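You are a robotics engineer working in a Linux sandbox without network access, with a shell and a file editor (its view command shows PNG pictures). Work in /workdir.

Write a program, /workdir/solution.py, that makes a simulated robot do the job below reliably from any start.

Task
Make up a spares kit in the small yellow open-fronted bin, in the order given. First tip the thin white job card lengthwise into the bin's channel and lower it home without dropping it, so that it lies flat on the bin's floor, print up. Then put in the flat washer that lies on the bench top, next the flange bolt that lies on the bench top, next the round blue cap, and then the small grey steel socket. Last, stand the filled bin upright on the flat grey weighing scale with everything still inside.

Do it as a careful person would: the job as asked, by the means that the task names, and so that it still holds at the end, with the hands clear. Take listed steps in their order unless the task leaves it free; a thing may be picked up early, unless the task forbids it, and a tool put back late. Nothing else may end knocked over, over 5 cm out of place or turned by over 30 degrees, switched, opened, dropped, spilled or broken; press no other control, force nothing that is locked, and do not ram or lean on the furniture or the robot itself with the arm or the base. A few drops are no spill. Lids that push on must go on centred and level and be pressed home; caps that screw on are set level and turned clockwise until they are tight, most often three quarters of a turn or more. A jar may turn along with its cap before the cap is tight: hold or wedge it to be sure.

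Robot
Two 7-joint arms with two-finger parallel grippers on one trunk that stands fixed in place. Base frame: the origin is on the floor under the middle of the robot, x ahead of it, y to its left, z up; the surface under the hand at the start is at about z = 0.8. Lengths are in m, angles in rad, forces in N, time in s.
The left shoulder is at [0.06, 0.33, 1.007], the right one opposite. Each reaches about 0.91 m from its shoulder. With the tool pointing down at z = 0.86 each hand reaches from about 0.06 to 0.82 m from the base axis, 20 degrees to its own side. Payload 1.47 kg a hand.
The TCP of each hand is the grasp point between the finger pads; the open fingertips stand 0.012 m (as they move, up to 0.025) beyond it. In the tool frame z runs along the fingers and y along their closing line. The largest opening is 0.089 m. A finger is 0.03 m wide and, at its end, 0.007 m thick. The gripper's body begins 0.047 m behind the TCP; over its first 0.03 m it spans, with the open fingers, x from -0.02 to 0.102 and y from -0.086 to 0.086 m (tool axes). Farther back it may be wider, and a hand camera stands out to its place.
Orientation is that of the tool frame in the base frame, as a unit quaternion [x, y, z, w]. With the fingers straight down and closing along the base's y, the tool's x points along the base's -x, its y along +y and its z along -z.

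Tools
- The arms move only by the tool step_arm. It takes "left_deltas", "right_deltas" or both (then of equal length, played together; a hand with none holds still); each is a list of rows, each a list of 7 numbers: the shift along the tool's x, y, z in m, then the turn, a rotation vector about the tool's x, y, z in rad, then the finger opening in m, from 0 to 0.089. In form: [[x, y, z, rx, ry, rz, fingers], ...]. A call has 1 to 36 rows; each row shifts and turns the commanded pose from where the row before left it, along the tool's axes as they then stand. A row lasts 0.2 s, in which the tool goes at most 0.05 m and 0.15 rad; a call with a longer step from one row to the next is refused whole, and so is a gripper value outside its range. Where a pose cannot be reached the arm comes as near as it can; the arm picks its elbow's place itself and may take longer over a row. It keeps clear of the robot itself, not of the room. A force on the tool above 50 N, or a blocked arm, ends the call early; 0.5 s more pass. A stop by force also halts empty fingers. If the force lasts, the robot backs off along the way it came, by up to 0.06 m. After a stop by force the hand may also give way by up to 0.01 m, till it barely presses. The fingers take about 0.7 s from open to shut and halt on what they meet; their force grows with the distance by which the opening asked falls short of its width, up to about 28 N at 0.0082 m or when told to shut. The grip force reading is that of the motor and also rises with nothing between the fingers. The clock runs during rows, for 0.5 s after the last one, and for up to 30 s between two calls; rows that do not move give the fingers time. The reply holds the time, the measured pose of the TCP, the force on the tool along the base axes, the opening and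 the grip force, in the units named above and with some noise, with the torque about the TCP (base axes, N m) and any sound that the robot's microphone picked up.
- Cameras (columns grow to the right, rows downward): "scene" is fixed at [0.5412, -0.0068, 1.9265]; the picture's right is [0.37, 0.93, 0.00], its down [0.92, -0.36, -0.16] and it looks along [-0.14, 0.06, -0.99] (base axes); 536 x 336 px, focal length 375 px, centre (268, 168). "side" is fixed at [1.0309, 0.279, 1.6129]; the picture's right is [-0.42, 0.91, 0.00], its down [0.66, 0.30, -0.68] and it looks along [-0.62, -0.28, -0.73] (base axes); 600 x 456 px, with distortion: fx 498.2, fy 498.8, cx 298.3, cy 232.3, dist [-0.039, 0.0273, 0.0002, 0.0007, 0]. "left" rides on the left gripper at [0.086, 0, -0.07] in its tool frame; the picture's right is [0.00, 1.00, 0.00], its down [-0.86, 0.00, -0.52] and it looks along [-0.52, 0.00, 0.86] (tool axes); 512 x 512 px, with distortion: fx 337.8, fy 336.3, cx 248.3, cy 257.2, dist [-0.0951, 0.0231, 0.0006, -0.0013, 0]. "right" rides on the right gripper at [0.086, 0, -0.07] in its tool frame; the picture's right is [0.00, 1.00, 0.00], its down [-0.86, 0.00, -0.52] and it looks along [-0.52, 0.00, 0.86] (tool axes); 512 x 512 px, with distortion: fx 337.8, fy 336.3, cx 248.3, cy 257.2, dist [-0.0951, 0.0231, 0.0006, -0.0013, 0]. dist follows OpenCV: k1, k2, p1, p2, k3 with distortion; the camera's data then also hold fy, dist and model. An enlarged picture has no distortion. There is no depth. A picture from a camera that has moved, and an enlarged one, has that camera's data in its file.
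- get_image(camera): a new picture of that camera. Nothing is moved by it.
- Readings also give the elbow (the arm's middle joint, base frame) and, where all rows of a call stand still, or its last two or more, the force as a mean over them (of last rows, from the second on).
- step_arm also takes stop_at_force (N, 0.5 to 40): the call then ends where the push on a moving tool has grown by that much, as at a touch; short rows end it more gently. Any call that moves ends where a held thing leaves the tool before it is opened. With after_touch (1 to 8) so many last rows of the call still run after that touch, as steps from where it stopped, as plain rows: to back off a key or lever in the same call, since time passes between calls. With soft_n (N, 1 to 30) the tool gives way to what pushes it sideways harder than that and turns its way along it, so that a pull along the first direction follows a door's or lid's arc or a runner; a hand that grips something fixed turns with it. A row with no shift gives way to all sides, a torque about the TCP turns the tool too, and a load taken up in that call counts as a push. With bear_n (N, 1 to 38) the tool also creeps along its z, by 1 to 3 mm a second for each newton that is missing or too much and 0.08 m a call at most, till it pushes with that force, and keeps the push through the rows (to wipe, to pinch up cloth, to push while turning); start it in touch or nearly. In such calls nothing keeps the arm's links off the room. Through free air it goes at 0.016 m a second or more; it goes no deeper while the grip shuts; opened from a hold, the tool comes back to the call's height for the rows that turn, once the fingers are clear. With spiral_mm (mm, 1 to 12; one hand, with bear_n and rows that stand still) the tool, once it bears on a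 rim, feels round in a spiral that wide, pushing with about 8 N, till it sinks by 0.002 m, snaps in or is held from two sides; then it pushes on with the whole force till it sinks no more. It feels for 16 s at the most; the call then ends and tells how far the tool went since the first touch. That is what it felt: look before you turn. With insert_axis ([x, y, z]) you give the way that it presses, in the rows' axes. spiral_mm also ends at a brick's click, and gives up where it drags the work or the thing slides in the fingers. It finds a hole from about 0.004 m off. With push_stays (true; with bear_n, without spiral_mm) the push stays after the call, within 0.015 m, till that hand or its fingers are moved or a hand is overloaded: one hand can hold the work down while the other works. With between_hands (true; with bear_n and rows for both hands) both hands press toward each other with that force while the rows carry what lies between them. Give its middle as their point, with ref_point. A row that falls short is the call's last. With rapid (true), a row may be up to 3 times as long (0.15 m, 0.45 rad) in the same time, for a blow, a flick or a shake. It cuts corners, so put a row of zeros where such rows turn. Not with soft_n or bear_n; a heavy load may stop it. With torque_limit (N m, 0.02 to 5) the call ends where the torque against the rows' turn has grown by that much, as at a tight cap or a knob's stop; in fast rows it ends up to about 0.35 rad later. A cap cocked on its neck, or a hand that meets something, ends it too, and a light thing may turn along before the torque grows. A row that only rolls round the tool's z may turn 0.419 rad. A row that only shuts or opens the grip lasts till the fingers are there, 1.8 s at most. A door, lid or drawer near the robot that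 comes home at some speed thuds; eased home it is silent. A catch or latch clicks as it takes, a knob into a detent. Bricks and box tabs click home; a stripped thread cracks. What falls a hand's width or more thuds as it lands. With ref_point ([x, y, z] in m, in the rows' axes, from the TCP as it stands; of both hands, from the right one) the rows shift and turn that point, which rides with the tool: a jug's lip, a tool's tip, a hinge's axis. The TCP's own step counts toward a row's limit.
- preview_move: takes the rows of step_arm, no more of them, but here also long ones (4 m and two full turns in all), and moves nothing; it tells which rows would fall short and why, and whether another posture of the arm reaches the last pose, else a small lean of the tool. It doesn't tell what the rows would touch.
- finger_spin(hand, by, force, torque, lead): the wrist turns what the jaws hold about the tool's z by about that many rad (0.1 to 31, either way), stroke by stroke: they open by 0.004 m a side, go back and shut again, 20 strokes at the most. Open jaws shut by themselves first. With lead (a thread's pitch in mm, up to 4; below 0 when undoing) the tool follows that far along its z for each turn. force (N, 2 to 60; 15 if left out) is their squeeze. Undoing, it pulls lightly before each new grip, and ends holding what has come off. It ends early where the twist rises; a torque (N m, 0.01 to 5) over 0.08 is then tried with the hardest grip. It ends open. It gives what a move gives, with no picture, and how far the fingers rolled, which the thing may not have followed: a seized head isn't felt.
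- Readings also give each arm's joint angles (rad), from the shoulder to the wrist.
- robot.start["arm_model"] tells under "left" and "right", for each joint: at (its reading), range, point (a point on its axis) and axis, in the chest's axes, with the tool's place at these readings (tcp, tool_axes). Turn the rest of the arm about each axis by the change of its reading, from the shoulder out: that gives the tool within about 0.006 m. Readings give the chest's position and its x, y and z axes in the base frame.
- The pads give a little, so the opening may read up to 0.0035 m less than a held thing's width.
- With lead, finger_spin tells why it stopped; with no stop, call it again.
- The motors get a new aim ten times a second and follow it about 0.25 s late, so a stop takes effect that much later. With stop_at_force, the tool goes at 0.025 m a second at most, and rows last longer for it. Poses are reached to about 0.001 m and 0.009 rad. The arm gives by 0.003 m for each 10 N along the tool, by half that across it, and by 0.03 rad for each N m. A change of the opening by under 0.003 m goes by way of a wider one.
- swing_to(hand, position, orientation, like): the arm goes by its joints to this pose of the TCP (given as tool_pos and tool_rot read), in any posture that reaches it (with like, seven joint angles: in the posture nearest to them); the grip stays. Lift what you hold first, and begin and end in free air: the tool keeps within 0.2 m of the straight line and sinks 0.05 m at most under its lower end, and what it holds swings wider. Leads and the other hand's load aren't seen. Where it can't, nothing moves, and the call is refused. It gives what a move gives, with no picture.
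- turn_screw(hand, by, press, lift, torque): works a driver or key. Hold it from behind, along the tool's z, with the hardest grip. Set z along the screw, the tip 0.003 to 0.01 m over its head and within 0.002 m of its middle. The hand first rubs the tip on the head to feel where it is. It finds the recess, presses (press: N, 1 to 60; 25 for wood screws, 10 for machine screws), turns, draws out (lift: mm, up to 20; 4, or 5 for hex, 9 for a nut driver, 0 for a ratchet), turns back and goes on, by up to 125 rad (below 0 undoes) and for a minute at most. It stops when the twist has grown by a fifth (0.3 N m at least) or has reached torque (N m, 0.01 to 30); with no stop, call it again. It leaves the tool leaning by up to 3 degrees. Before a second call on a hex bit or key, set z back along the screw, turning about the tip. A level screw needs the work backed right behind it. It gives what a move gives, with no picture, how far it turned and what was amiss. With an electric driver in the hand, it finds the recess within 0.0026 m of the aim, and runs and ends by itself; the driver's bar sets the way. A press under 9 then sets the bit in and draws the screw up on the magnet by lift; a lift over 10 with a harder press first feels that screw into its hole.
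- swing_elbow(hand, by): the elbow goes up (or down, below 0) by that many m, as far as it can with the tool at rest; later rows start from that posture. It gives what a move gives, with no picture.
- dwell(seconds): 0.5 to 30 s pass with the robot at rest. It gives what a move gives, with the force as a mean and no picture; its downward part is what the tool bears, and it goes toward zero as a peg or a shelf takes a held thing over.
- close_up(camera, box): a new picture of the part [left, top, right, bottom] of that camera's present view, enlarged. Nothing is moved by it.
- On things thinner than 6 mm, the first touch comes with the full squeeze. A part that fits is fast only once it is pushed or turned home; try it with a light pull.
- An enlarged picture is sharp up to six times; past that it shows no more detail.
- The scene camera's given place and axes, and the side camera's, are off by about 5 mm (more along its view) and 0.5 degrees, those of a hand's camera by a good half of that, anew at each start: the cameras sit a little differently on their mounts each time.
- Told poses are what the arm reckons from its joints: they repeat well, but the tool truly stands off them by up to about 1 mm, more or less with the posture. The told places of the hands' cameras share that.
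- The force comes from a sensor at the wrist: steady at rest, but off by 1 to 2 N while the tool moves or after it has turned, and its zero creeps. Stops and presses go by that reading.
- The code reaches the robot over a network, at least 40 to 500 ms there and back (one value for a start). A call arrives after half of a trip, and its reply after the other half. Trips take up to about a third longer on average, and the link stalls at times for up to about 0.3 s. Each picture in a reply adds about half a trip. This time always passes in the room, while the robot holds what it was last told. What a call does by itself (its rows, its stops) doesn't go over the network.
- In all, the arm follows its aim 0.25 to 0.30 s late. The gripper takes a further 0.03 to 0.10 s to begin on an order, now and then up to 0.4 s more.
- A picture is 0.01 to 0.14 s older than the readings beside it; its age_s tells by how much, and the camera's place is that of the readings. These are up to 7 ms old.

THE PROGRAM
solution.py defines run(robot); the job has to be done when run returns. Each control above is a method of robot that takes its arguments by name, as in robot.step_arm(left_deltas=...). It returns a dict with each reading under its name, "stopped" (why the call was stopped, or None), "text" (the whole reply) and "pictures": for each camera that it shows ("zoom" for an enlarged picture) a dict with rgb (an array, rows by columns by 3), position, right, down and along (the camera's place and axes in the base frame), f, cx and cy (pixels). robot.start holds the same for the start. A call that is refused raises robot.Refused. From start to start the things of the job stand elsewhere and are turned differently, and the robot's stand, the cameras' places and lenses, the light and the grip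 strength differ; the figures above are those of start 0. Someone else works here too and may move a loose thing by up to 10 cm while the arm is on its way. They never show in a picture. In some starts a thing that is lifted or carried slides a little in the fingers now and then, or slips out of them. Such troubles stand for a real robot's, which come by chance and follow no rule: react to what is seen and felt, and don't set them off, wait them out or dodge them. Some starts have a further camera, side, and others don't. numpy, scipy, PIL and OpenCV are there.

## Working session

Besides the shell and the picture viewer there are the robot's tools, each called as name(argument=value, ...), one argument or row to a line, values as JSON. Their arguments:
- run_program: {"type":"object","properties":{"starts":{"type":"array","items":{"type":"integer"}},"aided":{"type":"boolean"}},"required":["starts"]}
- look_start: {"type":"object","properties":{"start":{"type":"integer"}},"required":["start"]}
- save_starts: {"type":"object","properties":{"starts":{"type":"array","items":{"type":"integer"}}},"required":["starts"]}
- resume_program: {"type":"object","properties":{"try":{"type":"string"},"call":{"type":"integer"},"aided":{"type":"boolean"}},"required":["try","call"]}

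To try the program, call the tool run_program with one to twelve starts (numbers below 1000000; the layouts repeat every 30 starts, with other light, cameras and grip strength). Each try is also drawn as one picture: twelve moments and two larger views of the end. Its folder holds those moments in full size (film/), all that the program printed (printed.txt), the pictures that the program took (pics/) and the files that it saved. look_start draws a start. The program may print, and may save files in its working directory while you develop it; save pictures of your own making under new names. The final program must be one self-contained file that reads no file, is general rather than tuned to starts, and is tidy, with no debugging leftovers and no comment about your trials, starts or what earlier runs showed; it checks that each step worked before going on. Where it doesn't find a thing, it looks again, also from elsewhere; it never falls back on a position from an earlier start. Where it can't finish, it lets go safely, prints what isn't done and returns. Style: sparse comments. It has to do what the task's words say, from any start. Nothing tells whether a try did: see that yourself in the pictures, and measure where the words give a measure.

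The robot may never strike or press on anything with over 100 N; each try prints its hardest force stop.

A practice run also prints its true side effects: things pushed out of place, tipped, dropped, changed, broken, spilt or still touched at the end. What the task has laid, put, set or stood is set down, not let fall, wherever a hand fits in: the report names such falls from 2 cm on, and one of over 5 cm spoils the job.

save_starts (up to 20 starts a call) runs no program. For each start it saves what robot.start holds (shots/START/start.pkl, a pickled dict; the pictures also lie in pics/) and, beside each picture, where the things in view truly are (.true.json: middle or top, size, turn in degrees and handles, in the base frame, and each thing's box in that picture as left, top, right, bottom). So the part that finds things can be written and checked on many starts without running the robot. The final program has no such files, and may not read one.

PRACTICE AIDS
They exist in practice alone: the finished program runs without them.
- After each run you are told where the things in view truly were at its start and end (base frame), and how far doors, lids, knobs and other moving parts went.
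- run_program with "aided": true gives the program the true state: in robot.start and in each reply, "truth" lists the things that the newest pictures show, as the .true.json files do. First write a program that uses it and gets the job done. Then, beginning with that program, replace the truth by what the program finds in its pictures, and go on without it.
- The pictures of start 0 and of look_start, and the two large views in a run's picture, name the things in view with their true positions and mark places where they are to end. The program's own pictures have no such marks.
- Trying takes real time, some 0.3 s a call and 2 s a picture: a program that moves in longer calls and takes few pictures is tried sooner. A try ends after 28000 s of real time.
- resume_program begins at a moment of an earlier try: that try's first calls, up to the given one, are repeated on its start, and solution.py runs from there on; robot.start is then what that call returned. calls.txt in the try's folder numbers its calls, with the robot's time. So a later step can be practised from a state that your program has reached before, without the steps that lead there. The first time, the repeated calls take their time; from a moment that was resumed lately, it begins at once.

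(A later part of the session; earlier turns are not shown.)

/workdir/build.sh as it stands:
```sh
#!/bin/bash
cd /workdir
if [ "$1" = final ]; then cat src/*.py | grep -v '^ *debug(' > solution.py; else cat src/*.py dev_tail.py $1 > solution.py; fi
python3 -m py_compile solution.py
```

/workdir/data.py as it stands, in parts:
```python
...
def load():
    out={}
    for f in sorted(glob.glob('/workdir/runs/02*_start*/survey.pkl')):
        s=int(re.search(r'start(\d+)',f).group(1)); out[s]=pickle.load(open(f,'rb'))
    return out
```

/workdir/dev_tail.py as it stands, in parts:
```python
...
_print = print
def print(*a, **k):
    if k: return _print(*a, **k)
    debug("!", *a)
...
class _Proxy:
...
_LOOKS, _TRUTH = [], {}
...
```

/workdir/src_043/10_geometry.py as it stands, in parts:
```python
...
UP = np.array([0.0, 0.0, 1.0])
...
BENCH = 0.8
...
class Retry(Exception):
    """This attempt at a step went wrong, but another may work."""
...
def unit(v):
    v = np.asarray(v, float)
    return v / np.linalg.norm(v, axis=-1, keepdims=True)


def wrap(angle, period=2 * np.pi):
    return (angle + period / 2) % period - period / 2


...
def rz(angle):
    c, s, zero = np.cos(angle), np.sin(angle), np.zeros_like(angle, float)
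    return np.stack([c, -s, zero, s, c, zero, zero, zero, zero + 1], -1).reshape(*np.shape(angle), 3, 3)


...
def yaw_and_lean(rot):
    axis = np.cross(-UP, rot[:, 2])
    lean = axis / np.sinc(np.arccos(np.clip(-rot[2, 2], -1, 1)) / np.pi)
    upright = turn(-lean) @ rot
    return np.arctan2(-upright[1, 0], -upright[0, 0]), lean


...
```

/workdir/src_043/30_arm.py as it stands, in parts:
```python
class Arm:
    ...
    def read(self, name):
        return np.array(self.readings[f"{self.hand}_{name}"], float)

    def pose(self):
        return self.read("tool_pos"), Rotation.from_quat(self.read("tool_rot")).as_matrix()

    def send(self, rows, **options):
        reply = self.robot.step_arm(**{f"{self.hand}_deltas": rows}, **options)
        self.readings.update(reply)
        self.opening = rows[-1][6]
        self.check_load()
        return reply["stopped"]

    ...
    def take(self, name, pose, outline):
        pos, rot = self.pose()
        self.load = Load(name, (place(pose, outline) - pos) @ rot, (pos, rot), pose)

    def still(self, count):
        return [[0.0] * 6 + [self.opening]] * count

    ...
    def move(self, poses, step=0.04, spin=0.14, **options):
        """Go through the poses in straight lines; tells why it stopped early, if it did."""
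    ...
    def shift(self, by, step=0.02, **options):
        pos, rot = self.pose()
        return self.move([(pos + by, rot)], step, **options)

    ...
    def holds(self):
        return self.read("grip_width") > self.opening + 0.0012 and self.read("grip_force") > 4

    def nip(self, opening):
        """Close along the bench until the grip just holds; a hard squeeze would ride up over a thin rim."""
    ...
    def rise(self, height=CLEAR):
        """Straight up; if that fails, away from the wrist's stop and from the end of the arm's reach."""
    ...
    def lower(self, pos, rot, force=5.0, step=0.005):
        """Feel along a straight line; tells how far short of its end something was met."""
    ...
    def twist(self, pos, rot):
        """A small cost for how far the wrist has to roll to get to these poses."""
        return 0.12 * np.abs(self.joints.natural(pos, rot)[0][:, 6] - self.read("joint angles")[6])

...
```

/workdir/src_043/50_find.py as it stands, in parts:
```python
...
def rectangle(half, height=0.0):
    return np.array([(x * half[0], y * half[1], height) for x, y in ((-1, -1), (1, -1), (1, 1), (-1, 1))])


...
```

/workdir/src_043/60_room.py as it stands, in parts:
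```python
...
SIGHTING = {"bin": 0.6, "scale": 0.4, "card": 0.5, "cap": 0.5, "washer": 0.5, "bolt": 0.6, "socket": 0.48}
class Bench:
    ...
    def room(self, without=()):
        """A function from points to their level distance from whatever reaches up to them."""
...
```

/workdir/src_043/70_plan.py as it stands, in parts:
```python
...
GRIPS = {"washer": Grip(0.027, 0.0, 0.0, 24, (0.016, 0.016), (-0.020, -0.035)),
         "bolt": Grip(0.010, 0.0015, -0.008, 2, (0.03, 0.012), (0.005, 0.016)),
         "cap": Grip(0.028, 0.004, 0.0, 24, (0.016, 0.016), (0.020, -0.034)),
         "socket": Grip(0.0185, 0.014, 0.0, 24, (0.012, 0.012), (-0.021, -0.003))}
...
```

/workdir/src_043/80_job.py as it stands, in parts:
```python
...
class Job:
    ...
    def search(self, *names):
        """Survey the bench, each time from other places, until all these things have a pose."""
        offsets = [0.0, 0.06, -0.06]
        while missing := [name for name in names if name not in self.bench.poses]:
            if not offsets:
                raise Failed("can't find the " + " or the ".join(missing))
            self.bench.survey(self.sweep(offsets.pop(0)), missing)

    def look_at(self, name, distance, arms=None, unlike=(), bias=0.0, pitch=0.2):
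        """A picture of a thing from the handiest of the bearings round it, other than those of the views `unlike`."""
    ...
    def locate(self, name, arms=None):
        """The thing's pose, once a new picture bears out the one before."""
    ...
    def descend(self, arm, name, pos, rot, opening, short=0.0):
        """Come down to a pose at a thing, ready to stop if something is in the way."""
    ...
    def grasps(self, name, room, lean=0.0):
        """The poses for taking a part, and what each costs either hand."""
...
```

```bash
cd /workdir; cat src/60_room.py | head -150; python3 - <<'EOF'
import pickle
s=pickle.load(open('shots/3/start.pkl','rb'))
print(s.keys())
import json,glob
print(json.load(open(glob.glob('shots/3/pics/*scene*true.json')[0]))[:3] if glob.glob('shots/3/pics/*scene*true.json') else glob.glob('shots/3/*/*'))
EOF
```

```text
PARTS = ("washer", "bolt", "cap", "socket")
# The least score that counts as a sighting, in the order in which things are best looked for.
SIGHTING = {"bin": 0.6, "scale": 0.4, "card": 0.5, "cap": 0.5, "washer": 0.5, "bolt": 0.6, "socket": 0.48}


class Bench:
    """Where things are on the bench. A thing in a hand or in the bin has no pose."""
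    LEVELS = np.array([0, 4, 8, 12, 16, 21, 28, 36, 46, 56, 66, 75, 85, 100, 125, 150, 175, 205]) / 1000

    def __init__(self):
        self.grid = Grid((0.05, -0.8), (1.0, 0.9), 0.002)
        self.cells = self.grid.centres()
        self.edge, self.poses, self.clutter = None, {}, np.zeros(self.grid.shape, np.float32)
        self.handled, self.socket_lies = set(), False

    def survey(self, views, names):
        """Find these things, and how high everything else stands."""
        if self.edge is None:
            calibrate(views, find_edge(views))
            self.edge = find_edge(views)
        heights = clutter_heights(views, self.grid) * (self.cells[..., 0] > self.edge + 0.01)
        for name in sorted(names, key=list(SIGHTING).index):
            if name in PARTS:
                self.clutter = self.large_patches(heights)
            self.socket_lies &= name != "socket"
            if not self.spot(name, views) and name == "socket" and name in self.handled:
                self.socket_lies = True
                self.spot(name, views)
        self.clutter = self.large_patches(heights)

    def take(self, name):
        self.handled.add(name)
        return self.poses.pop(name)

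    def large_patches(self, heights):
        for name in self.poses:
            heights = heights * (self.distance(name, self.cells) > 0.006)
        patches, _ = ndimage.label(cv2.morphologyEx(np.uint8(heights > 0), cv2.MORPH_OPEN, disc(3)))
        large = (np.bincount(patches.ravel()) * self.grid.cell ** 2 > 0.0009)[patches] & (patches > 0)
        return cv2.dilate(cv2.morphologyEx(heights * large, cv2.MORPH_CLOSE, disc(5)), disc(1))

    def distance(self, name, xy, pose=None):
        pose = self.poses[name] if pose is None else pose
        return SHAPES[name][0]((xy[..., :2] - pose[:2]) @ rz(pose[2])[:2, :2])

    def floor(self, xy):
        """The height of what a thing would rest on there."""
        return SCALE_TOP if "scale" in self.poses and self.distance("scale", xy) < 0 else 0.0

    def match(self, name, views, around=None, reach=0.125):
        """The thing's likeliest pose in the views, anywhere or around a point, and how like it that is."""
        cell = {"card": 0.003, "bin": 0.003, "scale": 0.002, "bolt": 0.002}.get(name, 0.001)
        margin = 0.15 if name not in PARTS else 0.045
        if around is None:
            grid, floor = Grid((self.edge - 0.06, -0.62), (self.edge + 0.52, 0.8), cell), 0.0
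        else:
            grid = Grid(around[:2] - reach - margin, around[:2] + reach + margin, cell * (0.6 if name in PARTS else 1))
            floor = self.floor(around)
        cells = grid.centres()
        allowed = np.float32(cells[..., 0] > self.edge)
        if around is not None:
            allowed *= np.linalg.norm(cells - around[:2], axis=-1) < reach
        if name == "bin":
            return find_bin(views, grid, allowed, self.poses.get(name), floor)
        if name == "scale":
            return find_scale(views, grid, allowed)
        for other in self.poses.keys() - {name, "card"}:
            allowed *= self.distance(other, cells) > 0.003
        if name == "card":
            return find_card(views, grid, allowed, self.edge)
        # Screws and trays of other equipment look like parts too.
        low, tall = (self.grid.lookup(cv2.distanceTransform(np.uint8(self.clutter < h), cv2.DIST_L2, 5), cells)
                     * self.grid.cell for h in (0.015, 0.1))
        allowed *= (0.5 + 0.5 * ramp(low, 0.015, 0.045)) * (tall > 0.032)
        if name == "bolt":
            return find_bolt(views, grid, allowed, floor)
        if name == "socket" and self.socket_lies:
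            return find_lying_socket(views, grid, allowed, floor)
        return find_round(name, views, grid, allowed, floor)

    def spot(self, name, views, *where):
        pose, score = self.match(name, views, *where)
        debug("spot", name, where, pose, score)
        if score > SIGHTING[name]:
            self.poses[name] = pose
        return score > SIGHTING[name]

    def still_there(self, name, view):
        """Whether a picture from close by, which may show only a part of the thing, agrees with its pose."""
        last = self.poses[name]
        if name == "bin":
            pose, score = fit_bin([view], last, self.floor(last), (16, 8, 3))
        elif name == "card":
            pose, score = fit_card([view], last)
        elif name == "scale":
            pose, score = last, visible_scale(view, last)
        else:
            pose, score = self.match(name, [view], last, 0.006)
        debug("still", name, (), pose, score)
        return score > 0.7 * SIGHTING[name] and np.linalg.norm((pose - last)[:2]) < 0.006

    def room(self, without=()):
        """A function from points to their level distance from whatever reaches up to them."""
        heights = self.clutter.copy()
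        for name in self.poses.keys() - set(without):
            heights = np.maximum(heights, SHAPES[name][1] * (self.distance(name, self.cells) < 0))
        layers = []
        for level in self.LEVELS:
            solid = np.uint8(heights > level + 1e-4)
            inside, outside = (cv2.distanceTransform(mask, cv2.DIST_L2, 5) for mask in (solid, 1 - solid))
            layers.append(np.clip((outside - inside - 0.5) * self.grid.cell, -0.03, 0.05))
        layers = np.stack(layers, -1)

        def gap(points):
            level = np.searchsorted(self.LEVELS, points[..., 2] - BENCH - 0.002) - 1
            i = np.clip(np.rint(self.grid.index(points)).astype(int), 0, np.array(self.grid.shape) - 1)
            return layers[i[..., 0], i[..., 1], np.maximum(level, 0)]

        return gap


def crowding(gap):
    """The cost of passing this close to something."""
    return np.interp(gap, [-0.03, -0.002, 0.003, 0.008, 0.02], [60, 20, 4, 0.8, 0])


def hand_crowding(room, pos, rot, opening):
    return crowding(room(hand_points(opening) @ np.swapaxes(rot, -1, -2) + pos[..., None, :]).min(-1))


def plate(half, height, spacing=0.019):
    """Points all over a rectangle."""
    xs, ys = (np.linspace(-h, h, int(2 * h / spacing) + 2) for h in half)
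    return np.array([(x, y, height) for x in xs for y in ys])
dict_keys(['stopped', 'text', 't', 'left_tool_pos', 'left_tool_rot', 'left_contact_force', 'left_wrist_torque', 'left_grip_width', 'left_grip_force', 'left_joint angles', 'left_elbow', 'right_tool_pos', 'right_tool_rot', 'right_contact_force', 'right_wrist_torque', 'right_grip_width', 'right_grip_force', 'right_joint angles', 'right_elbow', 'chest position', 'chest axes', 'pictures', 'arm_model'])Traceback (most recent call last):
  File "<stdin>", line 5, in <module>
KeyError: slice(None, 3, None)
```

```bash
cd /workdir; cat > x9.py <<'EOF'

def run(robot):
    job = Job(_Proxy(robot))
    job.search(*SIGHTING)
    bench = job.bench
    job.locate("washer")
    job.confirm = lambda *a: True
    rng = np.random.default_rng(int(1000 * abs(bench.poses["washer"][1])))
    grip = GRIPS["washer"]
    xy, flats, fresh = bench.poses["washer"][:2], None, True
    k = 0
    while job.arms[0].readings["t"] < LIMIT:
        cond = CONDS[k % len(CONDS)]
        if fresh:
            bench.poses["washer"] = np.r_[xy, 0.0]
            _TRUTH.pop("washer", None)
            job.look_at("washer", 0.25)
            t = _TRUTH.get("washer")
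            if not t or abs(t["centre"][2] - 0.801) > 0.002: _print("lost", t and t["centre"]); return
            xy, flats = np.array(t["centre"][:2]), np.radians(t["yaw"])
        bench.poses["washer"] = np.r_[xy + rng.uniform(-0.002, 0.002, 2), wrap(flats, np.pi / 3) + np.radians(rng.uniform(-6, 6))]
        pos, rot, costs = job.grasps("washer", bench.room(without=["washer"]))
        costs = np.array([c + a.twist(pos, rot) + (a is not job.active) for c, a in zip(costs, job.arms)])[:, ::4]
        a, i = np.unravel_index(costs.argmin(), costs.shape)
        if costs[a, i] > 20: _print("awkward"); return
        arm, pos, rot = job.arms[a], pos[4 * i], rot[4 * i]
        stage, fresh, f = "nip", True, 0
        try:
            if np.linalg.norm(arm.pose()[0] - pos) < 0.02:
                arm.move([(pos + UP * 0.004, rot)])
            else:
                job.descend(arm, "washer", pos, rot, 0.042, 0.004)
            arm.lower(pos - UP * 0.006, rot, 2.0, 0.001)
            held = arm.nip(0.028)
            if not arm.holds() or held > 0.027: raise Retry(f"nip {held}")
            k += 1
            if cond == "medium":
                stage = "second nip"
                arm.opening -= 0.002
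                arm.send(arm.still(5), bear_n=3)
                if not arm.holds(): raise Retry("lost")
            stage = "lift"
            arm.shift(UP * 0.003)
            if not arm.holds(): raise Retry("lost")
            if cond == "firm":
                stage = "squeeze"
                arm.grip(0.018, 3)
                if not arm.holds(): raise Retry("lost")
            f = float(arm.read("grip_force"))
            arm.take("washer", bench.poses["washer"], np.vstack([rectangle(grip.half, z) for z in (0, 0.002)]))
            stage = "lift10"
            arm.shift(UP * 0.01, 0.004)
            p, r = arm.pose()
            stage = "rise"
            arm.rise()
            top = arm.pose()[0]
            stage = "carry"
            side = np.cross(UP, unit((top - arm.shoulder) * [1, 1, 0])) * 0.12
            sense = -np.sign(arm.read("joint angles")[6]) * -0.7
            arm.move([(top + side, rz(sense) @ r)])
            arm.send(arm.still(3))
            arm.move([(top, r)])
            stage = "down"
            arm.move([(p, r)], 0.02)
            arm.send(arm.still(5))
            arm.shift(-UP * 0.011, 0.004)
            f2 = float(arm.read("grip_force"))
            arm.grip(0.042)
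            arm.shift(UP * 0.004)
            xy, flats, fresh = p[:2], yaw_and_lean(r)[0], False
            _print(cond, "ok", f, f2, file=open("res.txt", "a"))
        except Retry as e:
            _print(cond, "FAIL", stage, str(e), f, file=open("res.txt", "a"))
            arm.grip(0.042)
            arm.rise(BENCH + 0.125)
CONDS, LIMIT = ["light", "firm", "medium"], 620
EOF
./build.sh x9.py
```

```text
(no output)
```

run_program(
  starts=[153,157,160,163,105,116,207,145,148,158,162,166],
  aided=true,
)

```text
start 153: the program ran to its end; ended at 651 s after 356 calls; force stops 1, the hardest at 50 N; side effects: none; picture: runs/058_start153/film.png
truly, at the start (base frame, m): job card middle [0.548, 0.384, 0.8], turned -110.0 degrees; small bolt bin top [0.62, 0.05, 0.804], turned 180.0 degrees; washer middle [0.527, 0.032, 0.801], turned 1.0 degrees; flange bolt middle [0.452, 0.11, 0.808], turned 127.0 degrees; new breather cap middle [0.52, 0.283, 0.808], turned 166.0 degrees; socket middle [0.529, 0.105, 0.814], turned 128.0 degrees; small bolt bin middle [0.62, 0.052, 0.837], turned 180.0 degrees; bench scale middle [0.464, -0.215, 0.809], turned 117.0 degrees; bench scale tare button middle [0.515, -0.127, 0.819], slid to -0.0 (shut 0.0, open 0.002)
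truly, at the end (base frame, m): job card middle [0.548, 0.384, 0.8], turned -110.0 degrees; small bolt bin top [0.62, 0.05, 0.804], turned 180.0 degrees; washer middle [0.527, 0.046, 0.801], turned 14.0 degrees; flange bolt middle [0.452, 0.11, 0.808], turned 127.0 degrees; new breather cap middle [0.52, 0.283, 0.808], turned 166.0 degrees; socket middle [0.529, 0.105, 0.814], turned 128.0 degrees; small bolt bin middle [0.62, 0.052, 0.837], turned 180.0 degrees; bench scale middle [0.464, -0.215, 0.809], turned 117.0 degrees; bench scale tare button middle [0.515, -0.127, 0.819], slid to -0.0 (shut 0.0, open 0.002); sponge middle [0.75, 0.05, 0.816]; left bench drawer middle [0.544, 0.35, 0.675], slid to 0.0 (shut 0.0, open 0.38); rubber stamp middle [0.73, -0.25, 0.839], turned -90.0 degrees; bronze bush middle [0.886, 0.09, 0.815], turned -90.0 degrees; bronze bush middle [0.878, 0.145, 0.815], turned -90.0 degrees; bronze bush middle [0.87, 0.2, 0.815], turned -90.0 degrees
truly, parts that move: bench scale tare button slides from 0 (shut) to 2 (open) mm: -0 at the start, -0 to -0 on the way, -0 at the end; nutrunner trigger slides from 0 (shut) to 4 (open) mm: -0 at the start, -0 to -0 on the way, -0 at the end; left bench drawer slides from 0 (shut) to 380 (open) mm: 0 at the start, 0 to 0 on the way, 0 at the end

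start 157: the program ran to its end; ended at 622 s after 363 calls; force stops 0; side effects: none; picture: runs/058_start157/film.png
truly, at the start (base frame, m): job card middle [0.495, 0.413, 0.8], turned 79.0 degrees; small bolt bin top [0.551, 0.123, 0.804], turned -163.0 degrees; washer middle [0.418, 0.241, 0.801], turned -77.0 degrees; flange bolt middle [0.426, 0.154, 0.808], turned -160.0 degrees; new breather cap middle [0.664, 0.177, 0.808], turned -138.0 degrees; socket middle [0.68, 0.28, 0.814], turned -106.0 degrees; small bolt bin middle [0.55, 0.125, 0.837], turned -163.0 degrees; bench scale middle [0.419, -0.088, 0.809], turned 97.0 degrees; bench scale tare button middle [0.498, -0.023, 0.819], slid to -0.0 (shut 0.0, open 0.002)
truly, at the end (base frame, m): job card middle [0.495, 0.413, 0.8], turned 79.0 degrees; small bolt bin top [0.551, 0.123, 0.804], turned -163.0 degrees; washer middle [0.424, 0.239, 0.801], turned -78.0 degrees; flange bolt middle [0.426, 0.154, 0.808], turned -160.0 degrees; new breather cap middle [0.664, 0.177, 0.808], turned -138.0 degrees; socket middle [0.68, 0.28, 0.814], turned -106.0 degrees; small bolt bin middle [0.55, 0.125, 0.837], turned -163.0 degrees; bench scale middle [0.419, -0.088, 0.809], turned 97.0 degrees; bench scale tare button middle [0.498, -0.023, 0.819], slid to -0.0 (shut 0.0, open 0.002); sponge middle [0.7, 0.05, 0.816]; bronze bush middle [0.82, 0.2, 0.815], turned -90.0 degrees; bronze bush middle [0.828, 0.145, 0.815], turned -90.0 degrees; front right nut middle [0.834, 0.328, 0.929], turned -90.0 degrees; bronze bush middle [0.836, 0.09, 0.815], turned -90.0 degrees
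truly, parts that move: bench scale tare button slides from 0 (shut) to 2 (open) mm: -0 at the start, -0 to -0 on the way, -0 at the end; nutrunner trigger slides from 0 (shut) to 4 (open) mm: -0 at the start, -0 to -0 on the way, -0 at the end; left bench drawer slides from 0 (shut) to 380 (open) mm: 0 at the start, 0 to 0 on the way, 0 at the end

start 160: the program ran to its end; ended at 629 s after 342 calls; force stops 0; side effects: none; picture: runs/058_start160/film.png
truly, at the start (base frame, m): job card middle [0.375, 0.568, 0.8], turned -64.0 degrees; small bolt bin top [0.599, 0.24, 0.804], turned 173.0 degrees; washer middle [0.319, 0.315, 0.801], turned 74.0 degrees; flange bolt middle [0.296, 0.154, 0.808], turned 72.0 degrees; new breather cap middle [0.407, 0.312, 0.808], turned -60.0 degrees; socket middle [0.626, 0.374, 0.814], turned 34.0 degrees; small bolt bin middle [0.599, 0.242, 0.837], turned 173.0 degrees; bench scale middle [0.397, -0.058, 0.809], turned 88.0 degrees; bench scale tare button middle [0.485, -0.007, 0.819], slid to -0.0 (shut 0.0, open 0.002); rubber stamp middle [0.58, -0.057, 0.839], turned -90.0 degrees
truly, at the end (base frame, m): 
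truly, parts that move: bench scale tare button slides from 0 (shut) to 2 (open) mm: -0 at the start, -0 to -0 on the way, -0 at the end; nutrunner trigger slides from 0 (shut) to 4 (open) mm: -0 at the start, -0 to -0 on the way, -0 at the end; left bench drawer slides from 0 (shut) to 380 (open) mm: 0 at the start, 0 to 0 on the way, 0 at the end

start 163: the program ran to its end; ended at 647 s after 379 calls; force stops 1, the hardest at 50 N; side effects: none; picture: runs/058_start163/film.png
truly, at the start (base frame, m): job card middle [0.457, 0.27, 0.8], turned 177.0 degrees; small bolt bin top [0.408, 0.123, 0.804], turned -72.0 degrees; washer middle [0.474, -0.166, 0.801], turned 137.0 degrees; flange bolt middle [0.402, -0.192, 0.808], turned -36.0 degrees; new breather cap middle [0.539, 0.341, 0.808], turned -98.0 degrees; socket middle [0.526, 0.076, 0.814], turned 136.0 degrees; small bolt bin middle [0.406, 0.122, 0.837], turned -72.0 degrees; bench scale middle [0.393, -0.394, 0.809], turned -89.0 degrees; rubber stamp middle [0.586, -0.35, 0.839], turned -90.0 degrees; bench scale tare button middle [0.308, -0.45, 0.819], slid to -0.0 (shut 0.0, open 0.002)
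truly, at the end (base frame, m): 
truly, parts that move: bench scale tare button slides from 0 (shut) to 2 (open) mm: -0 at the start, -0 to -0 on the way, -0 at the end; nutrunner trigger slides from 0 (shut) to 4 (open) mm: -0 at the start, -0 to -0 on the way, -0 at the end; left bench drawer slides from 0 (shut) to 380 (open) mm: 0 at the start, 0 to 0 on the way, 0 at the end

start 105: the program ran to its end; ended at 625 s after 395 calls; force stops 0; side effects: none; picture: runs/058_start105/film.png
truly, at the start (base frame, m): job card middle [0.467, 0.125, 0.8], turned 47.0 degrees; small bolt bin top [0.624, 0.013, 0.804], turned -5.0 degrees; washer middle [0.581, 0.165, 0.801], turned 109.0 degrees; flange bolt middle [0.452, -0.063, 0.808], turned -98.0 degrees; new breather cap middle [0.642, 0.161, 0.808], turned -98.0 degrees; socket middle [0.544, 0.248, 0.814], turned 61.0 degrees; small bolt bin middle [0.624, 0.011, 0.837], turned -5.0 degrees; bench scale middle [0.524, -0.351, 0.809], turned -72.0 degrees
truly, at the end (base frame, m): job card middle [0.467, 0.125, 0.8], turned 47.0 degrees; small bolt bin top [0.624, 0.013, 0.804], turned -5.0 degrees; washer middle [0.581, 0.164, 0.801], turned 115.0 degrees; flange bolt middle [0.452, -0.063, 0.808], turned -98.0 degrees; new breather cap middle [0.642, 0.161, 0.808], turned -98.0 degrees; socket middle [0.544, 0.248, 0.814], turned 61.0 degrees; small bolt bin middle [0.624, 0.011, 0.837], turned -5.0 degrees; bench scale middle [0.524, -0.351, 0.809], turned -72.0 degrees; left bench drawer middle [0.544, 0.25, 0.675], slid to 0.0 (shut 0.0, open 0.38); sponge middle [0.75, -0.05, 0.816]; bronze bush middle [0.87, 0.1, 0.815], turned -90.0 degrees; bronze bush middle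 [0.878, 0.045, 0.815], turned -90.0 degrees; bronze bush middle [0.886, -0.01, 0.815], turned -90.0 degrees; old breather cap middle [0.898, 0.32, 0.94], turned -90.0 degrees; selector housing middle [0.95, 0.32, 0.914], turned -90.0 degrees; bench scale tare button middle [0.46, -0.43, 0.819], slid to -0.0 (shut 0.0, open 0.002)
truly, parts that move: bench scale tare button slides from 0 (shut) to 2 (open) mm: -0 at the start, -0 to -0 on the way, -0 at the end; nutrunner trigger slides from 0 (shut) to 4 (open) mm: -0 at the start, -0 to -0 on the way, -0 at the end; left bench drawer slides from 0 (shut) to 380 (open) mm: 0 at the start, 0 to 0 on the way, 0 at the end

start 116: the program ran to its end; ended at 623 s after 398 calls; force stops 0; side effects: none; picture: runs/058_start116/film.png
truly, at the start (base frame, m): job card middle [0.456, 0.314, 0.8], turned -66.0 degrees; small bolt bin top [0.482, -0.111, 0.804], turned -172.0 degrees; washer middle [0.471, 0.154, 0.801], turned -5.0 degrees; flange bolt middle [0.326, -0.019, 0.808], turned 115.0 degrees; new breather cap middle [0.68, 0.321, 0.808], turned -61.0 degrees; socket middle [0.541, 0.246, 0.814], turned -77.0 degrees; small bolt bin middle [0.482, -0.109, 0.837], turned -172.0 degrees; bench scale middle [0.428, -0.351, 0.809], turned 21.0 degrees
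truly, at the end (base frame, m): job card middle [0.456, 0.314, 0.8], turned -66.0 degrees; small bolt bin top [0.482, -0.111, 0.804], turned -172.0 degrees; washer middle [0.471, 0.162, 0.801], turned -23.0 degrees; flange bolt middle [0.326, -0.019, 0.808], turned 115.0 degrees; new breather cap middle [0.68, 0.321, 0.808], turned -61.0 degrees; socket middle [0.541, 0.246, 0.814], turned -77.0 degrees; small bolt bin middle [0.482, -0.109, 0.837], turned -172.0 degrees; bench scale middle [0.428, -0.351, 0.809], turned 21.0 degrees; sponge middle [0.7, -0.05, 0.816]; bronze bush middle [0.82, 0.1, 0.815], turned -90.0 degrees; bronze bush middle [0.828, 0.045, 0.815], turned -90.0 degrees; front right nut middle [0.834, 0.228, 0.929], turned -90.0 degrees; bronze bush middle [0.836, -0.01, 0.815], turned -90.0 degrees; old breather cap middle [0.848, 0.32, 0.94], turned -90.0 degrees; bench scale tare button middle [0.51, -0.412, 0.819], slid to -0.0 (shut 0.0, open 0.002)
truly, parts that move: bench scale tare button slides from 0 (shut) to 2 (open) mm: -0 at the start, -0 to -0 on the way, -0 at the end; nutrunner trigger slides from 0 (shut) to 4 (open) mm: -0 at the start, -0 to -0 on the way, -0 at the end; left bench drawer slides from 0 (shut) to 380 (open) mm: 0 at the start, 0 to 0 on the way, 0 at the end

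start 207: the program ran to its end; ended at 640 s after 416 calls; force stops 0; side effects: none; picture: runs/058_start207/film.png
truly, at the start (base frame, m): job card middle [0.35, 0.382, 0.8], turned 57.0 degrees; small bolt bin top [0.401, 0.01, 0.804], turned -118.0 degrees; washer middle [0.519, 0.2, 0.801], turned -16.0 degrees; flange bolt middle [0.539, -0.125, 0.808], turned -134.0 degrees; new breather cap middle [0.343, 0.165, 0.808], turned 49.0 degrees; socket middle [0.527, 0.405, 0.814], turned -37.0 degrees; small bolt bin middle [0.399, 0.011, 0.837], turned -118.0 degrees; bench scale middle [0.437, -0.351, 0.809], turned 6.0 degrees; left bench drawer middle [0.444, 0.25, 0.675], slid to 0.0 (shut 0.0, open 0.38); front right nut middle [0.784, 0.228, 0.929], turned -90.0 degrees; rubber stamp middle [0.58, -0.257, 0.839], turned -90.0 degrees
truly, at the end (base frame, m): job card middle [0.35, 0.382, 0.8], turned 57.0 degrees; small bolt bin top [0.401, 0.01, 0.804], turned -118.0 degrees; washer middle [0.52, 0.201, 0.801], turned -6.0 degrees; flange bolt middle [0.539, -0.125, 0.808], turned -134.0 degrees; new breather cap middle [0.343, 0.165, 0.808], turned 49.0 degrees; socket middle [0.527, 0.405, 0.814], turned -37.0 degrees; small bolt bin middle [0.399, 0.011, 0.837], turned -118.0 degrees; bench scale middle [0.437, -0.351, 0.809], turned 6.0 degrees; left bench drawer middle [0.444, 0.25, 0.675], slid to 0.0 (shut 0.0, open 0.38); bronze bush middle [0.77, 0.1, 0.815], turned -90.0 degrees; front right nut middle [0.784, 0.228, 0.929], turned -90.0 degrees; sponge middle [0.65, -0.05, 0.816]; bronze bush middle [0.778, 0.045, 0.815], turned -90.0 degrees; old breather cap middle [0.798, 0.32, 0.94], turned -90.0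 degrees; bronze bush middle [0.786, -0.01, 0.815], turned -90.0 degrees; selector housing middle [0.85, 0.32, 0.914], turned -90.0 degrees
truly, parts that move: left bench drawer slides from 0 (shut) to 380 (open) mm: 0 at the start, 0 to 0 on the way, 0 at the end; nutrunner trigger slides from 0 (shut) to 4 (open) mm: -0 at the start, -0 to -0 on the way, -0 at the end; bench scale tare button slides from 0 (shut) to 2 (open) mm: -0 at the start, -0 to -0 on the way, -0 at the end

start 145: the program ran to its end; ended at 96 s after 40 calls; force stops 0; side effects: none; picture: runs/058_start145/film.png
truly, at the start (base frame, m): job card middle [0.381, 0.389, 0.8], turned -123.0 degrees; small bolt bin top [0.447, 0.028, 0.804], turned 167.0 degrees; washer middle [0.4, 0.138, 0.801], turned -166.0 degrees; flange bolt middle [0.323, 0.064, 0.808], turned 118.0 degrees; new breather cap middle [0.613, 0.283, 0.808], turned 97.0 degrees; socket middle [0.556, 0.052, 0.814], turned -17.0 degrees; small bolt bin middle [0.447, 0.03, 0.837], turned 167.0 degrees; bench scale middle [0.416, -0.434, 0.809], turned -106.0 degrees; sponge middle [0.65, -0.05, 0.816]; rubber stamp middle [0.58, -0.297, 0.839], turned -90.0 degrees
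truly, at the end (base frame, m): job card middle [0.381, 0.389, 0.8], turned -123.0 degrees; small bolt bin top [0.447, 0.028, 0.804], turned 167.0 degrees; washer middle [0.4, 0.138, 0.801], turned -166.0 degrees; flange bolt middle [0.323, 0.064, 0.808], turned 118.0 degrees; new breather cap middle [0.613, 0.283, 0.808], turned 97.0 degrees; socket middle [0.556, 0.052, 0.814], turned -17.0 degrees; small bolt bin middle [0.447, 0.03, 0.837], turned 167.0 degrees; bench scale middle [0.416, -0.434, 0.809], turned -106.0 degrees; sponge middle [0.65, -0.05, 0.816]; bench scale tare button middle [0.318, -0.463, 0.819], slid to -0.0 (shut 0.0, open 0.002); front right nut middle [0.784, 0.228, 0.929], turned -90.0 degrees; bronze bush middle [0.77, 0.1, 0.815], turned -90.0 degrees; bronze bush middle [0.778, 0.045, 0.815], turned -90.0 degrees; old breather cap middle [0.798, 0.32, 0.94], turned -90.0 degrees; bronze bush middle [0.786, -0.01, 0.815], turned -90.0 degrees; nutrunner trigger middle [0.644, -0.51, 1.003], slid to -0.0 (shut 0.0, open 0.004)
truly, parts that move: nutrunner trigger slides from 0 (shut) to 4 (open) mm: -0 at the start, -0 to -0 on the way, -0 at the end; bench scale tare button slides from 0 (shut) to 2 (open) mm: -0 at the start, -0 to -0 on the way, -0 at the end; left bench drawer slides from 0 (shut) to 380 (open) mm: 0 at the start, 0 to 0 on the way, 0 at the end
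awkward

start 148: the program ran to its end; ended at 531 s after 325 calls; force stops 0; side effects: none; picture: runs/058_start148/film.png
truly, at the start (base frame, m): job card middle [0.3, 0.427, 0.8], turned 75.0 degrees; small bolt bin top [0.424, 0.033, 0.804], turned -7.0 degrees; washer middle [0.33, -0.044, 0.801], turned 22.0 degrees; flange bolt middle [0.554, -0.02, 0.808], turned -142.0 degrees; new breather cap middle [0.444, 0.202, 0.808], turned -38.0 degrees; socket middle [0.598, 0.239, 0.814], turned -2.0 degrees; small bolt bin middle [0.424, 0.031, 0.837], turned -7.0 degrees; bench scale middle [0.415, -0.278, 0.809], turned -71.0 degrees; rubber stamp middle [0.58, -0.276, 0.839], turned -90.0 degrees; bench scale tare button middle [0.351, -0.358, 0.819], slid to -0.0 (shut 0.0, open 0.002)
truly, at the end (base frame, m): job card middle [0.3, 0.427, 0.8], turned 75.0 degrees; small bolt bin top [0.424, 0.033, 0.804], turned -7.0 degrees; washer middle [0.334, -0.038, 0.801], turned 34.0 degrees; flange bolt middle [0.554, -0.02, 0.808], turned -142.0 degrees; new breather cap middle [0.444, 0.202, 0.808], turned -38.0 degrees; socket middle [0.598, 0.239, 0.814], turned -2.0 degrees; small bolt bin middle [0.424, 0.031, 0.837], turned -7.0 degrees; bench scale middle [0.415, -0.278, 0.809], turned -71.0 degrees; bench scale tare button middle [0.351, -0.358, 0.819], slid to -0.0 (shut 0.0, open 0.002); sponge middle [0.65, -0.05, 0.816]; rubber stamp middle [0.58, -0.276, 0.839], turned -90.0 degrees; left bench drawer middle [0.444, 0.25, 0.675], slid to 0.0 (shut 0.0, open 0.38); nutrunner trigger middle [0.644, -0.51, 1.003], slid to -0.0 (shut 0.0, open 0.004); main battery pack middle [0.67, -0.51, 1.112], turned -90.0 degrees
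truly, parts that move: bench scale tare button slides from 0 (shut) to 2 (open) mm: -0 at the start, -0 to -0 on the way, -0 at the end; nutrunner trigger slides from 0 (shut) to 4 (open) mm: -0 at the start, -0 to -0 on the way, -0 at the end; left bench drawer slides from 0 (shut) to 380 (open) mm: 0 at the start, 0 to 0 on the way, 0 at the end
awkward

start 158: the program ran to its end; ended at 626 s after 361 calls; force stops 0; side effects: none; picture: runs/058_start158/film.png
truly, at the start (base frame, m): job card middle [0.395, 0.119, 0.8], turned 0.0 degrees; small bolt bin top [0.593, 0.038, 0.804], turned -163.0 degrees; washer middle [0.431, 0.01, 0.801], turned -152.0 degrees; flange bolt middle [0.418, -0.135, 0.808], turned 142.0 degrees; new breather cap middle [0.507, 0.212, 0.808], turned 26.0 degrees; socket middle [0.704, 0.145, 0.814], turned 148.0 degrees; small bolt bin middle [0.592, 0.04, 0.837], turned -163.0 degrees; bench scale middle [0.515, -0.3, 0.809], turned -74.0 degrees; bench scale tare button middle [0.448, -0.377, 0.819], slid to -0.0 (shut 0.0, open 0.002); rubber stamp middle [0.68, -0.269, 0.839], turned -90.0 degrees
truly, at the end (base frame, m): job card middle [0.395, 0.119, 0.8], turned 0.0 degrees; small bolt bin top [0.593, 0.038, 0.804], turned -163.0 degrees; washer middle [0.425, 0.013, 0.801], turned -161.0 degrees; flange bolt middle [0.418, -0.135, 0.808], turned 142.0 degrees; new breather cap middle [0.507, 0.212, 0.808], turned 26.0 degrees; socket middle [0.704, 0.145, 0.814], turned 148.0 degrees; small bolt bin middle [0.592, 0.04, 0.837], turned -163.0 degrees; bench scale middle [0.515, -0.3, 0.809], turned -74.0 degrees; sponge middle [0.75, 0.0, 0.816]; left bench drawer middle [0.544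, 0.3, 0.675], slid to 0.0 (shut 0.0, open 0.38); rubber stamp middle [0.68, -0.269, 0.839], turned -90.0 degrees; bench scale tare button middle [0.448, -0.377, 0.819], slid to -0.0 (shut 0.0, open 0.002)
truly, parts that move: bench scale tare button slides from 0 (shut) to 2 (open) mm: -0 at the start, -0 to -0 on the way, -0 at the end; nutrunner trigger slides from 0 (shut) to 4 (open) mm: -0 at the start, -0 to -0 on the way, -0 at the end; left bench drawer slides from 0 (shut) to 380 (open) mm: 0 at the start, 0 to 0 on the way, 0 at the end

start 162: the program ran to its end; ended at 632 s after 389 calls; force stops 0; side effects: none; picture: runs/058_start162/film.png
truly, at the start (base frame, m): job card middle [0.519, 0.407, 0.8], turned 57.0 degrees; small bolt bin top [0.57, 0.0, 0.804], turned 180.0 degrees; washer middle [0.589, 0.154, 0.801], turned -83.0 degrees; flange bolt middle [0.326, 0.117, 0.808], turned -35.0 degrees; new breather cap middle [0.468, 0.075, 0.808], turned -179.0 degrees; socket middle [0.629, 0.235, 0.814], turned 106.0 degrees; small bolt bin middle [0.57, 0.002, 0.837], turned 180.0 degrees; bench scale middle [0.405, -0.351, 0.809], turned -85.0 degrees; bench scale tare button middle [0.324, -0.413, 0.819], slid to -0.0 (shut 0.0, open 0.002); sponge middle [0.7, 0.0, 0.816]
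truly, at the end (base frame, m): job card middle [0.519, 0.407, 0.8], turned 57.0 degrees; small bolt bin top [0.57, 0.0, 0.804], turned 180.0 degrees; washer middle [0.594, 0.158, 0.801], turned -102.0 degrees; flange bolt middle [0.326, 0.117, 0.808], turned -35.0 degrees; new breather cap middle [0.468, 0.075, 0.808], turned -179.0 degrees; socket middle [0.629, 0.235, 0.814], turned 106.0 degrees; small bolt bin middle [0.57, 0.002, 0.837], turned 180.0 degrees; bench scale middle [0.405, -0.351, 0.809], turned -85.0 degrees; sponge middle [0.7, 0.0, 0.816]; bronze bush middle [0.82, 0.15, 0.815], turned -90.0 degrees; bronze bush middle [0.828, 0.095, 0.815], turned -90.0 degrees; bronze bush middle [0.836, 0.04, 0.815], turned -90.0 degrees; front right nut middle [0.834, 0.278, 0.929], turned -90.0 degrees; old breather cap middle [0.848, 0.37, 0.94], turned -90.0 degrees; spare nut middle [0.95, 0.12, 0.809], turned -90.0 degrees; bench scale tare button middle [0.324, -0.413, 0.819], slid to -0.0 (shut 0.0, open 0.002)
truly, parts that move: bench scale tare button slides from 0 (shut) to 2 (open) mm: -0 at the start, -0 to -0 on the way, -0 at the end; left bench drawer slides from 0 (shut) to 380 (open) mm: 0 at the start, 0 to 0 on the way, 0 at the end

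start 166: the program ran to its end; ended at 622 s after 343 calls; force stops 0; side effects: none; picture: runs/058_start166/film.png
truly, at the start (base frame, m): job card middle [0.412, 0.477, 0.8], turned -131.0 degrees; small bolt bin top [0.681, 0.172, 0.804], turned -78.0 degrees; washer middle [0.492, 0.16, 0.801], turned 87.0 degrees; flange bolt middle [0.349, 0.065, 0.808], turned 151.0 degrees; new breather cap middle [0.442, 0.167, 0.808], turned 43.0 degrees; socket middle [0.629, 0.475, 0.814], turned 25.0 degrees; small bolt bin middle [0.679, 0.171, 0.837], turned -78.0 degrees; bench scale middle [0.439, -0.108, 0.809], turned -157.0 degrees; bench scale tare button middle [0.355, -0.05, 0.819], slid to -0.0 (shut 0.0, open 0.002); rubber stamp middle [0.63, -0.165, 0.839], turned -90.0 degrees; sponge middle [0.7, 0.05, 0.816]
truly, at the end (base frame, m): 
truly, parts that move: bench scale tare button slides from 0 (shut) to 2 (open) mm: -0 at the start, -0 to -0 on the way, -0 at the end; nutrunner trigger slides from 0 (shut) to 4 (open) mm: -0 at the start, -0 to -0 on the way, -0 at the end; left bench drawer slides from 0 (shut) to 380 (open) mm: 0 at the start, 0 to 0 on the way, 0 at the end
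```

```bash
cd /workdir; ./build.sh final; md5sum solution.py; for d in runs/058*; do echo "$d: $(cat $d/res.txt | tr '\n' '|')"; done; cat runs/058*/res.txt | awk '{print $1,$2,($2=="FAIL"?$3:"")}' | sort | uniq -c
```

```text
f091eb476f139dc02455fc2c7c243491  solution.py
runs/058_start105: light ok 5.9 5.5|firm ok 25.6 25.6|medium ok 13.2 13.3|light ok 5.7 5.7|firm ok 25.9 25.9|medium ok 12.6 12.8|light ok 7.0 8.3|firm ok 26.0 25.8|medium ok 12.7 12.9|light ok 4.5 4.3|firm FAIL lift10 the washer slipped out of the fingers 25.4|medium ok 13.3 12.7|light ok 7.8 7.8|firm FAIL squeeze lost 0|medium ok 12.8 12.7|light ok 7.1 7.4|firm ok 26.0 25.8|medium ok 13.1 12.6|light ok 7.4 7.7|
runs/058_start116: light ok 7.1 6.6|firm ok 25.2 24.8|medium ok 12.5 12.3|light ok 7.3 7.3|firm ok 25.0 25.8|medium ok 12.8 12.4|light ok 7.1 6.8|firm ok 25.0 24.9|medium ok 12.5 12.5|light ok 7.2 6.8|firm ok 25.0 25.1|medium ok 13.0 12.8|light ok 6.3 5.7|firm ok 24.3 24.7|medium ok 12.2 12.6|light ok 5.0 4.7|firm ok 25.1 24.4|medium ok 12.5 12.6|light ok 7.6 7.8|
runs/058_start145: 
runs/058_start148: light ok 5.5 5.0|firm ok 21.1 20.8|medium ok 10.9 10.2|light ok 4.7 5.4|firm ok 21.0 20.6|medium ok 10.5 10.3|light ok 5.4 5.5|firm ok 20.8 20.9|medium ok 10.9 10.9|light ok 5.5 5.3|firm ok 21.0 21.0|medium ok 10.3 10.5|light ok 5.8 5.3|firm ok 20.5 20.9|medium ok 10.4 10.2|
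runs/058_start153: light ok 7.5 8.1|firm ok 26.6 26.6|medium ok 15.4 16.1|light ok 8.7 8.1|firm ok 26.5 26.2|medium ok 16.2 15.6|light ok 7.9 7.6|firm FAIL squeeze lost 0|medium ok 16.1 16.5|light ok 8.4 8.6|firm ok 26.4 27.0|medium ok 16.1 15.8|light ok 7.7 7.8|firm FAIL squeeze lost 0|medium ok 15.9 15.9|light ok 8.0 8.7|firm ok 27.1 26.4|
runs/058_start157: light ok 7.7 7.7|firm FAIL squeeze lost 0|medium ok 13.7 13.7|light ok 6.8 7.4|firm ok 26.9 26.0|medium ok 13.6 13.1|light ok 7.2 7.9|firm ok 26.7 26.6|medium ok 13.7 13.1|light FAIL lift lost 0|firm ok 26.2 26.1|medium ok 14.1 13.6|light ok 7.4 7.6|firm ok 27.1 27.0|medium ok 13.0 13.3|light ok 8.2 7.8|firm ok 26.3 27.1|
runs/058_start158: light ok 6.3 5.8|firm ok 26.4 26.6|medium ok 13.5 13.4|light ok 7.3 6.6|firm ok 26.2 26.5|medium ok 13.5 13.0|light ok 4.4 4.4|firm ok 27.1 26.9|medium ok 13.1 13.5|light ok 6.7 7.0|firm ok 26.7 26.4|medium ok 13.9 13.1|light ok 7.6 7.6|firm FAIL squeeze lost 0|medium ok 14.0 13.3|light ok 8.1 8.4|firm ok 27.3 26.8|
runs/058_start160: light ok 7.7 7.1|firm FAIL nip nip 0.0328 0|firm ok 27.0 26.5|medium ok 16.0 16.3|light ok 7.4 7.6|firm ok 27.1 26.4|medium ok 16.0 15.8|light ok 7.8 7.1|firm ok 26.2 26.8|medium ok 15.4 16.2|light ok 8.3 7.7|firm FAIL rise the washer slipped out of the fingers 26.8|medium ok 16.4 16.0|light ok 7.4 7.9|firm ok 26.8 26.4|medium ok 15.8 16.5|
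runs/058_start162: light ok 7.0 6.6|firm ok 22.6 23.0|medium ok 12.0 11.5|light ok 6.3 6.4|firm ok 23.2 22.6|medium ok 11.7 11.5|light ok 5.7 4.9|firm ok 23.0 22.6|medium FAIL nip nip 0.0365 0|medium ok 11.5 11.5|light FAIL nip nip 0.0259 0|light ok 6.1 5.8|firm ok 22.7 22.8|medium ok 11.8 12.3|light ok 6.7 6.4|firm ok 22.3 22.9|medium ok 11.5 10.9|light ok 7.1 6.5|firm ok 23.3 23.8|
runs/058_start163: light ok 7.9 8.1|firm ok 26.2 26.4|medium ok 15.9 16.0|light ok 8.2 7.7|firm ok 26.6 26.5|medium ok 16.5 16.2|light ok 7.7 7.7|firm ok 26.7 27.1|medium ok 15.5 16.1|light ok 7.5 7.6|firm FAIL squeeze lost 0|medium ok 15.9 15.6|light ok 9.1 9.1|firm ok 26.8 26.8|medium ok 15.6 15.6|light ok 7.9 7.7|firm FAIL carry the washer slipped out of the fingers 27.1|medium ok 15.6 15.9|
runs/058_start166: light ok 5.9 5.6|firm ok 20.9 20.8|medium ok 10.5 10.7|light ok 5.7 6.5|firm FAIL carry the washer slipped out of the fingers 21.5|medium ok 10.7 10.3|light ok 6.3 6.1|firm ok 21.1 20.8|medium ok 10.8 10.6|light ok 5.7 6.3|firm ok 21.4 20.8|medium ok 10.6 11.0|light ok 5.6 5.3|firm ok 21.6 21.2|medium FAIL nip nip 0.026 0|medium ok 10.9 10.5|
runs/058_start207: light ok 7.8 8.4|firm ok 26.7 26.7|medium ok 16.4 16.4|light ok 8.0 7.6|firm ok 26.1 27.2|medium ok 15.8 15.6|light ok 7.4 7.9|firm ok 26.7 26.7|medium ok 15.9 15.9|light ok 7.8 7.9|firm ok 26.6 26.8|medium ok 16.0 16.2|light ok 8.2 7.7|firm ok 27.1 26.7|medium ok 15.9 16.7|light ok 7.4 7.6|firm ok 26.5 27.1|medium ok 16.0 16.1|light ok 7.4 7.9|firm ok 26.9 26.9|
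      2 firm FAIL carry
      1 firm FAIL lift10
      1 firm FAIL nip
      1 firm FAIL rise
      6 firm FAIL squeeze
     54 firm ok 
      1 light FAIL lift
      1 light FAIL nip
     65 light ok 
      2 medium FAIL nip
     59 medium ok cat: runs/058_start145/res.txt: No such file or directory
```

```bash
cd /workdir; md5sum solution.py final_044.py; diff -r src src_043 && echo "src unchanged"; cat ed.py; grep -n "nip" src/*.py; grep -h "washer held" runs/0{36,40,43,56}*/log.txt | awk '{print $NF}' | sort | uniq -c
```

```text
f091eb476f139dc02455fc2c7c243491  solution.py
f091eb476f139dc02455fc2c7c243491  final_044.py
src unchanged
def sub(p, pairs):
    p = '/workdir/' + p
    s=open(p).read()
    for a,b in pairs:
        assert s.count(a)==1, (p, a, s.count(a))
        s=s.replace(a,b)
    open(p,'w').write(s)
def between(p, a, b, new):
    """replace from the start of a up to (not including) b"""
    p = '/workdir/' + p
    s=open(p).read()
    assert s.count(a)==1, (a, s.count(a))
    i=s.index(a); j=len(s) if b is None else s.index(b, i+len(a))
    open(p,'w').write(s[:i]+new+s[j:])
src/30_arm.py:73:    def nip(self, opening):
src/80_job.py:376:    def nip_washer(self, arm, pos, rot):
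src/80_job.py:379:        held = arm.nip(width + 0.001)
src/80_job.py:388:                held = arm.nip(width + 0.001)
src/80_job.py:397:        firm = name != "washer" or self.nip_washer(arm, pos, rot)
      1 0.0175
      2 0.0176
      1 0.0178
      1 0.0185
      9 0.0259
     13 0.026
      4 0.0261
      1 0.0293
```

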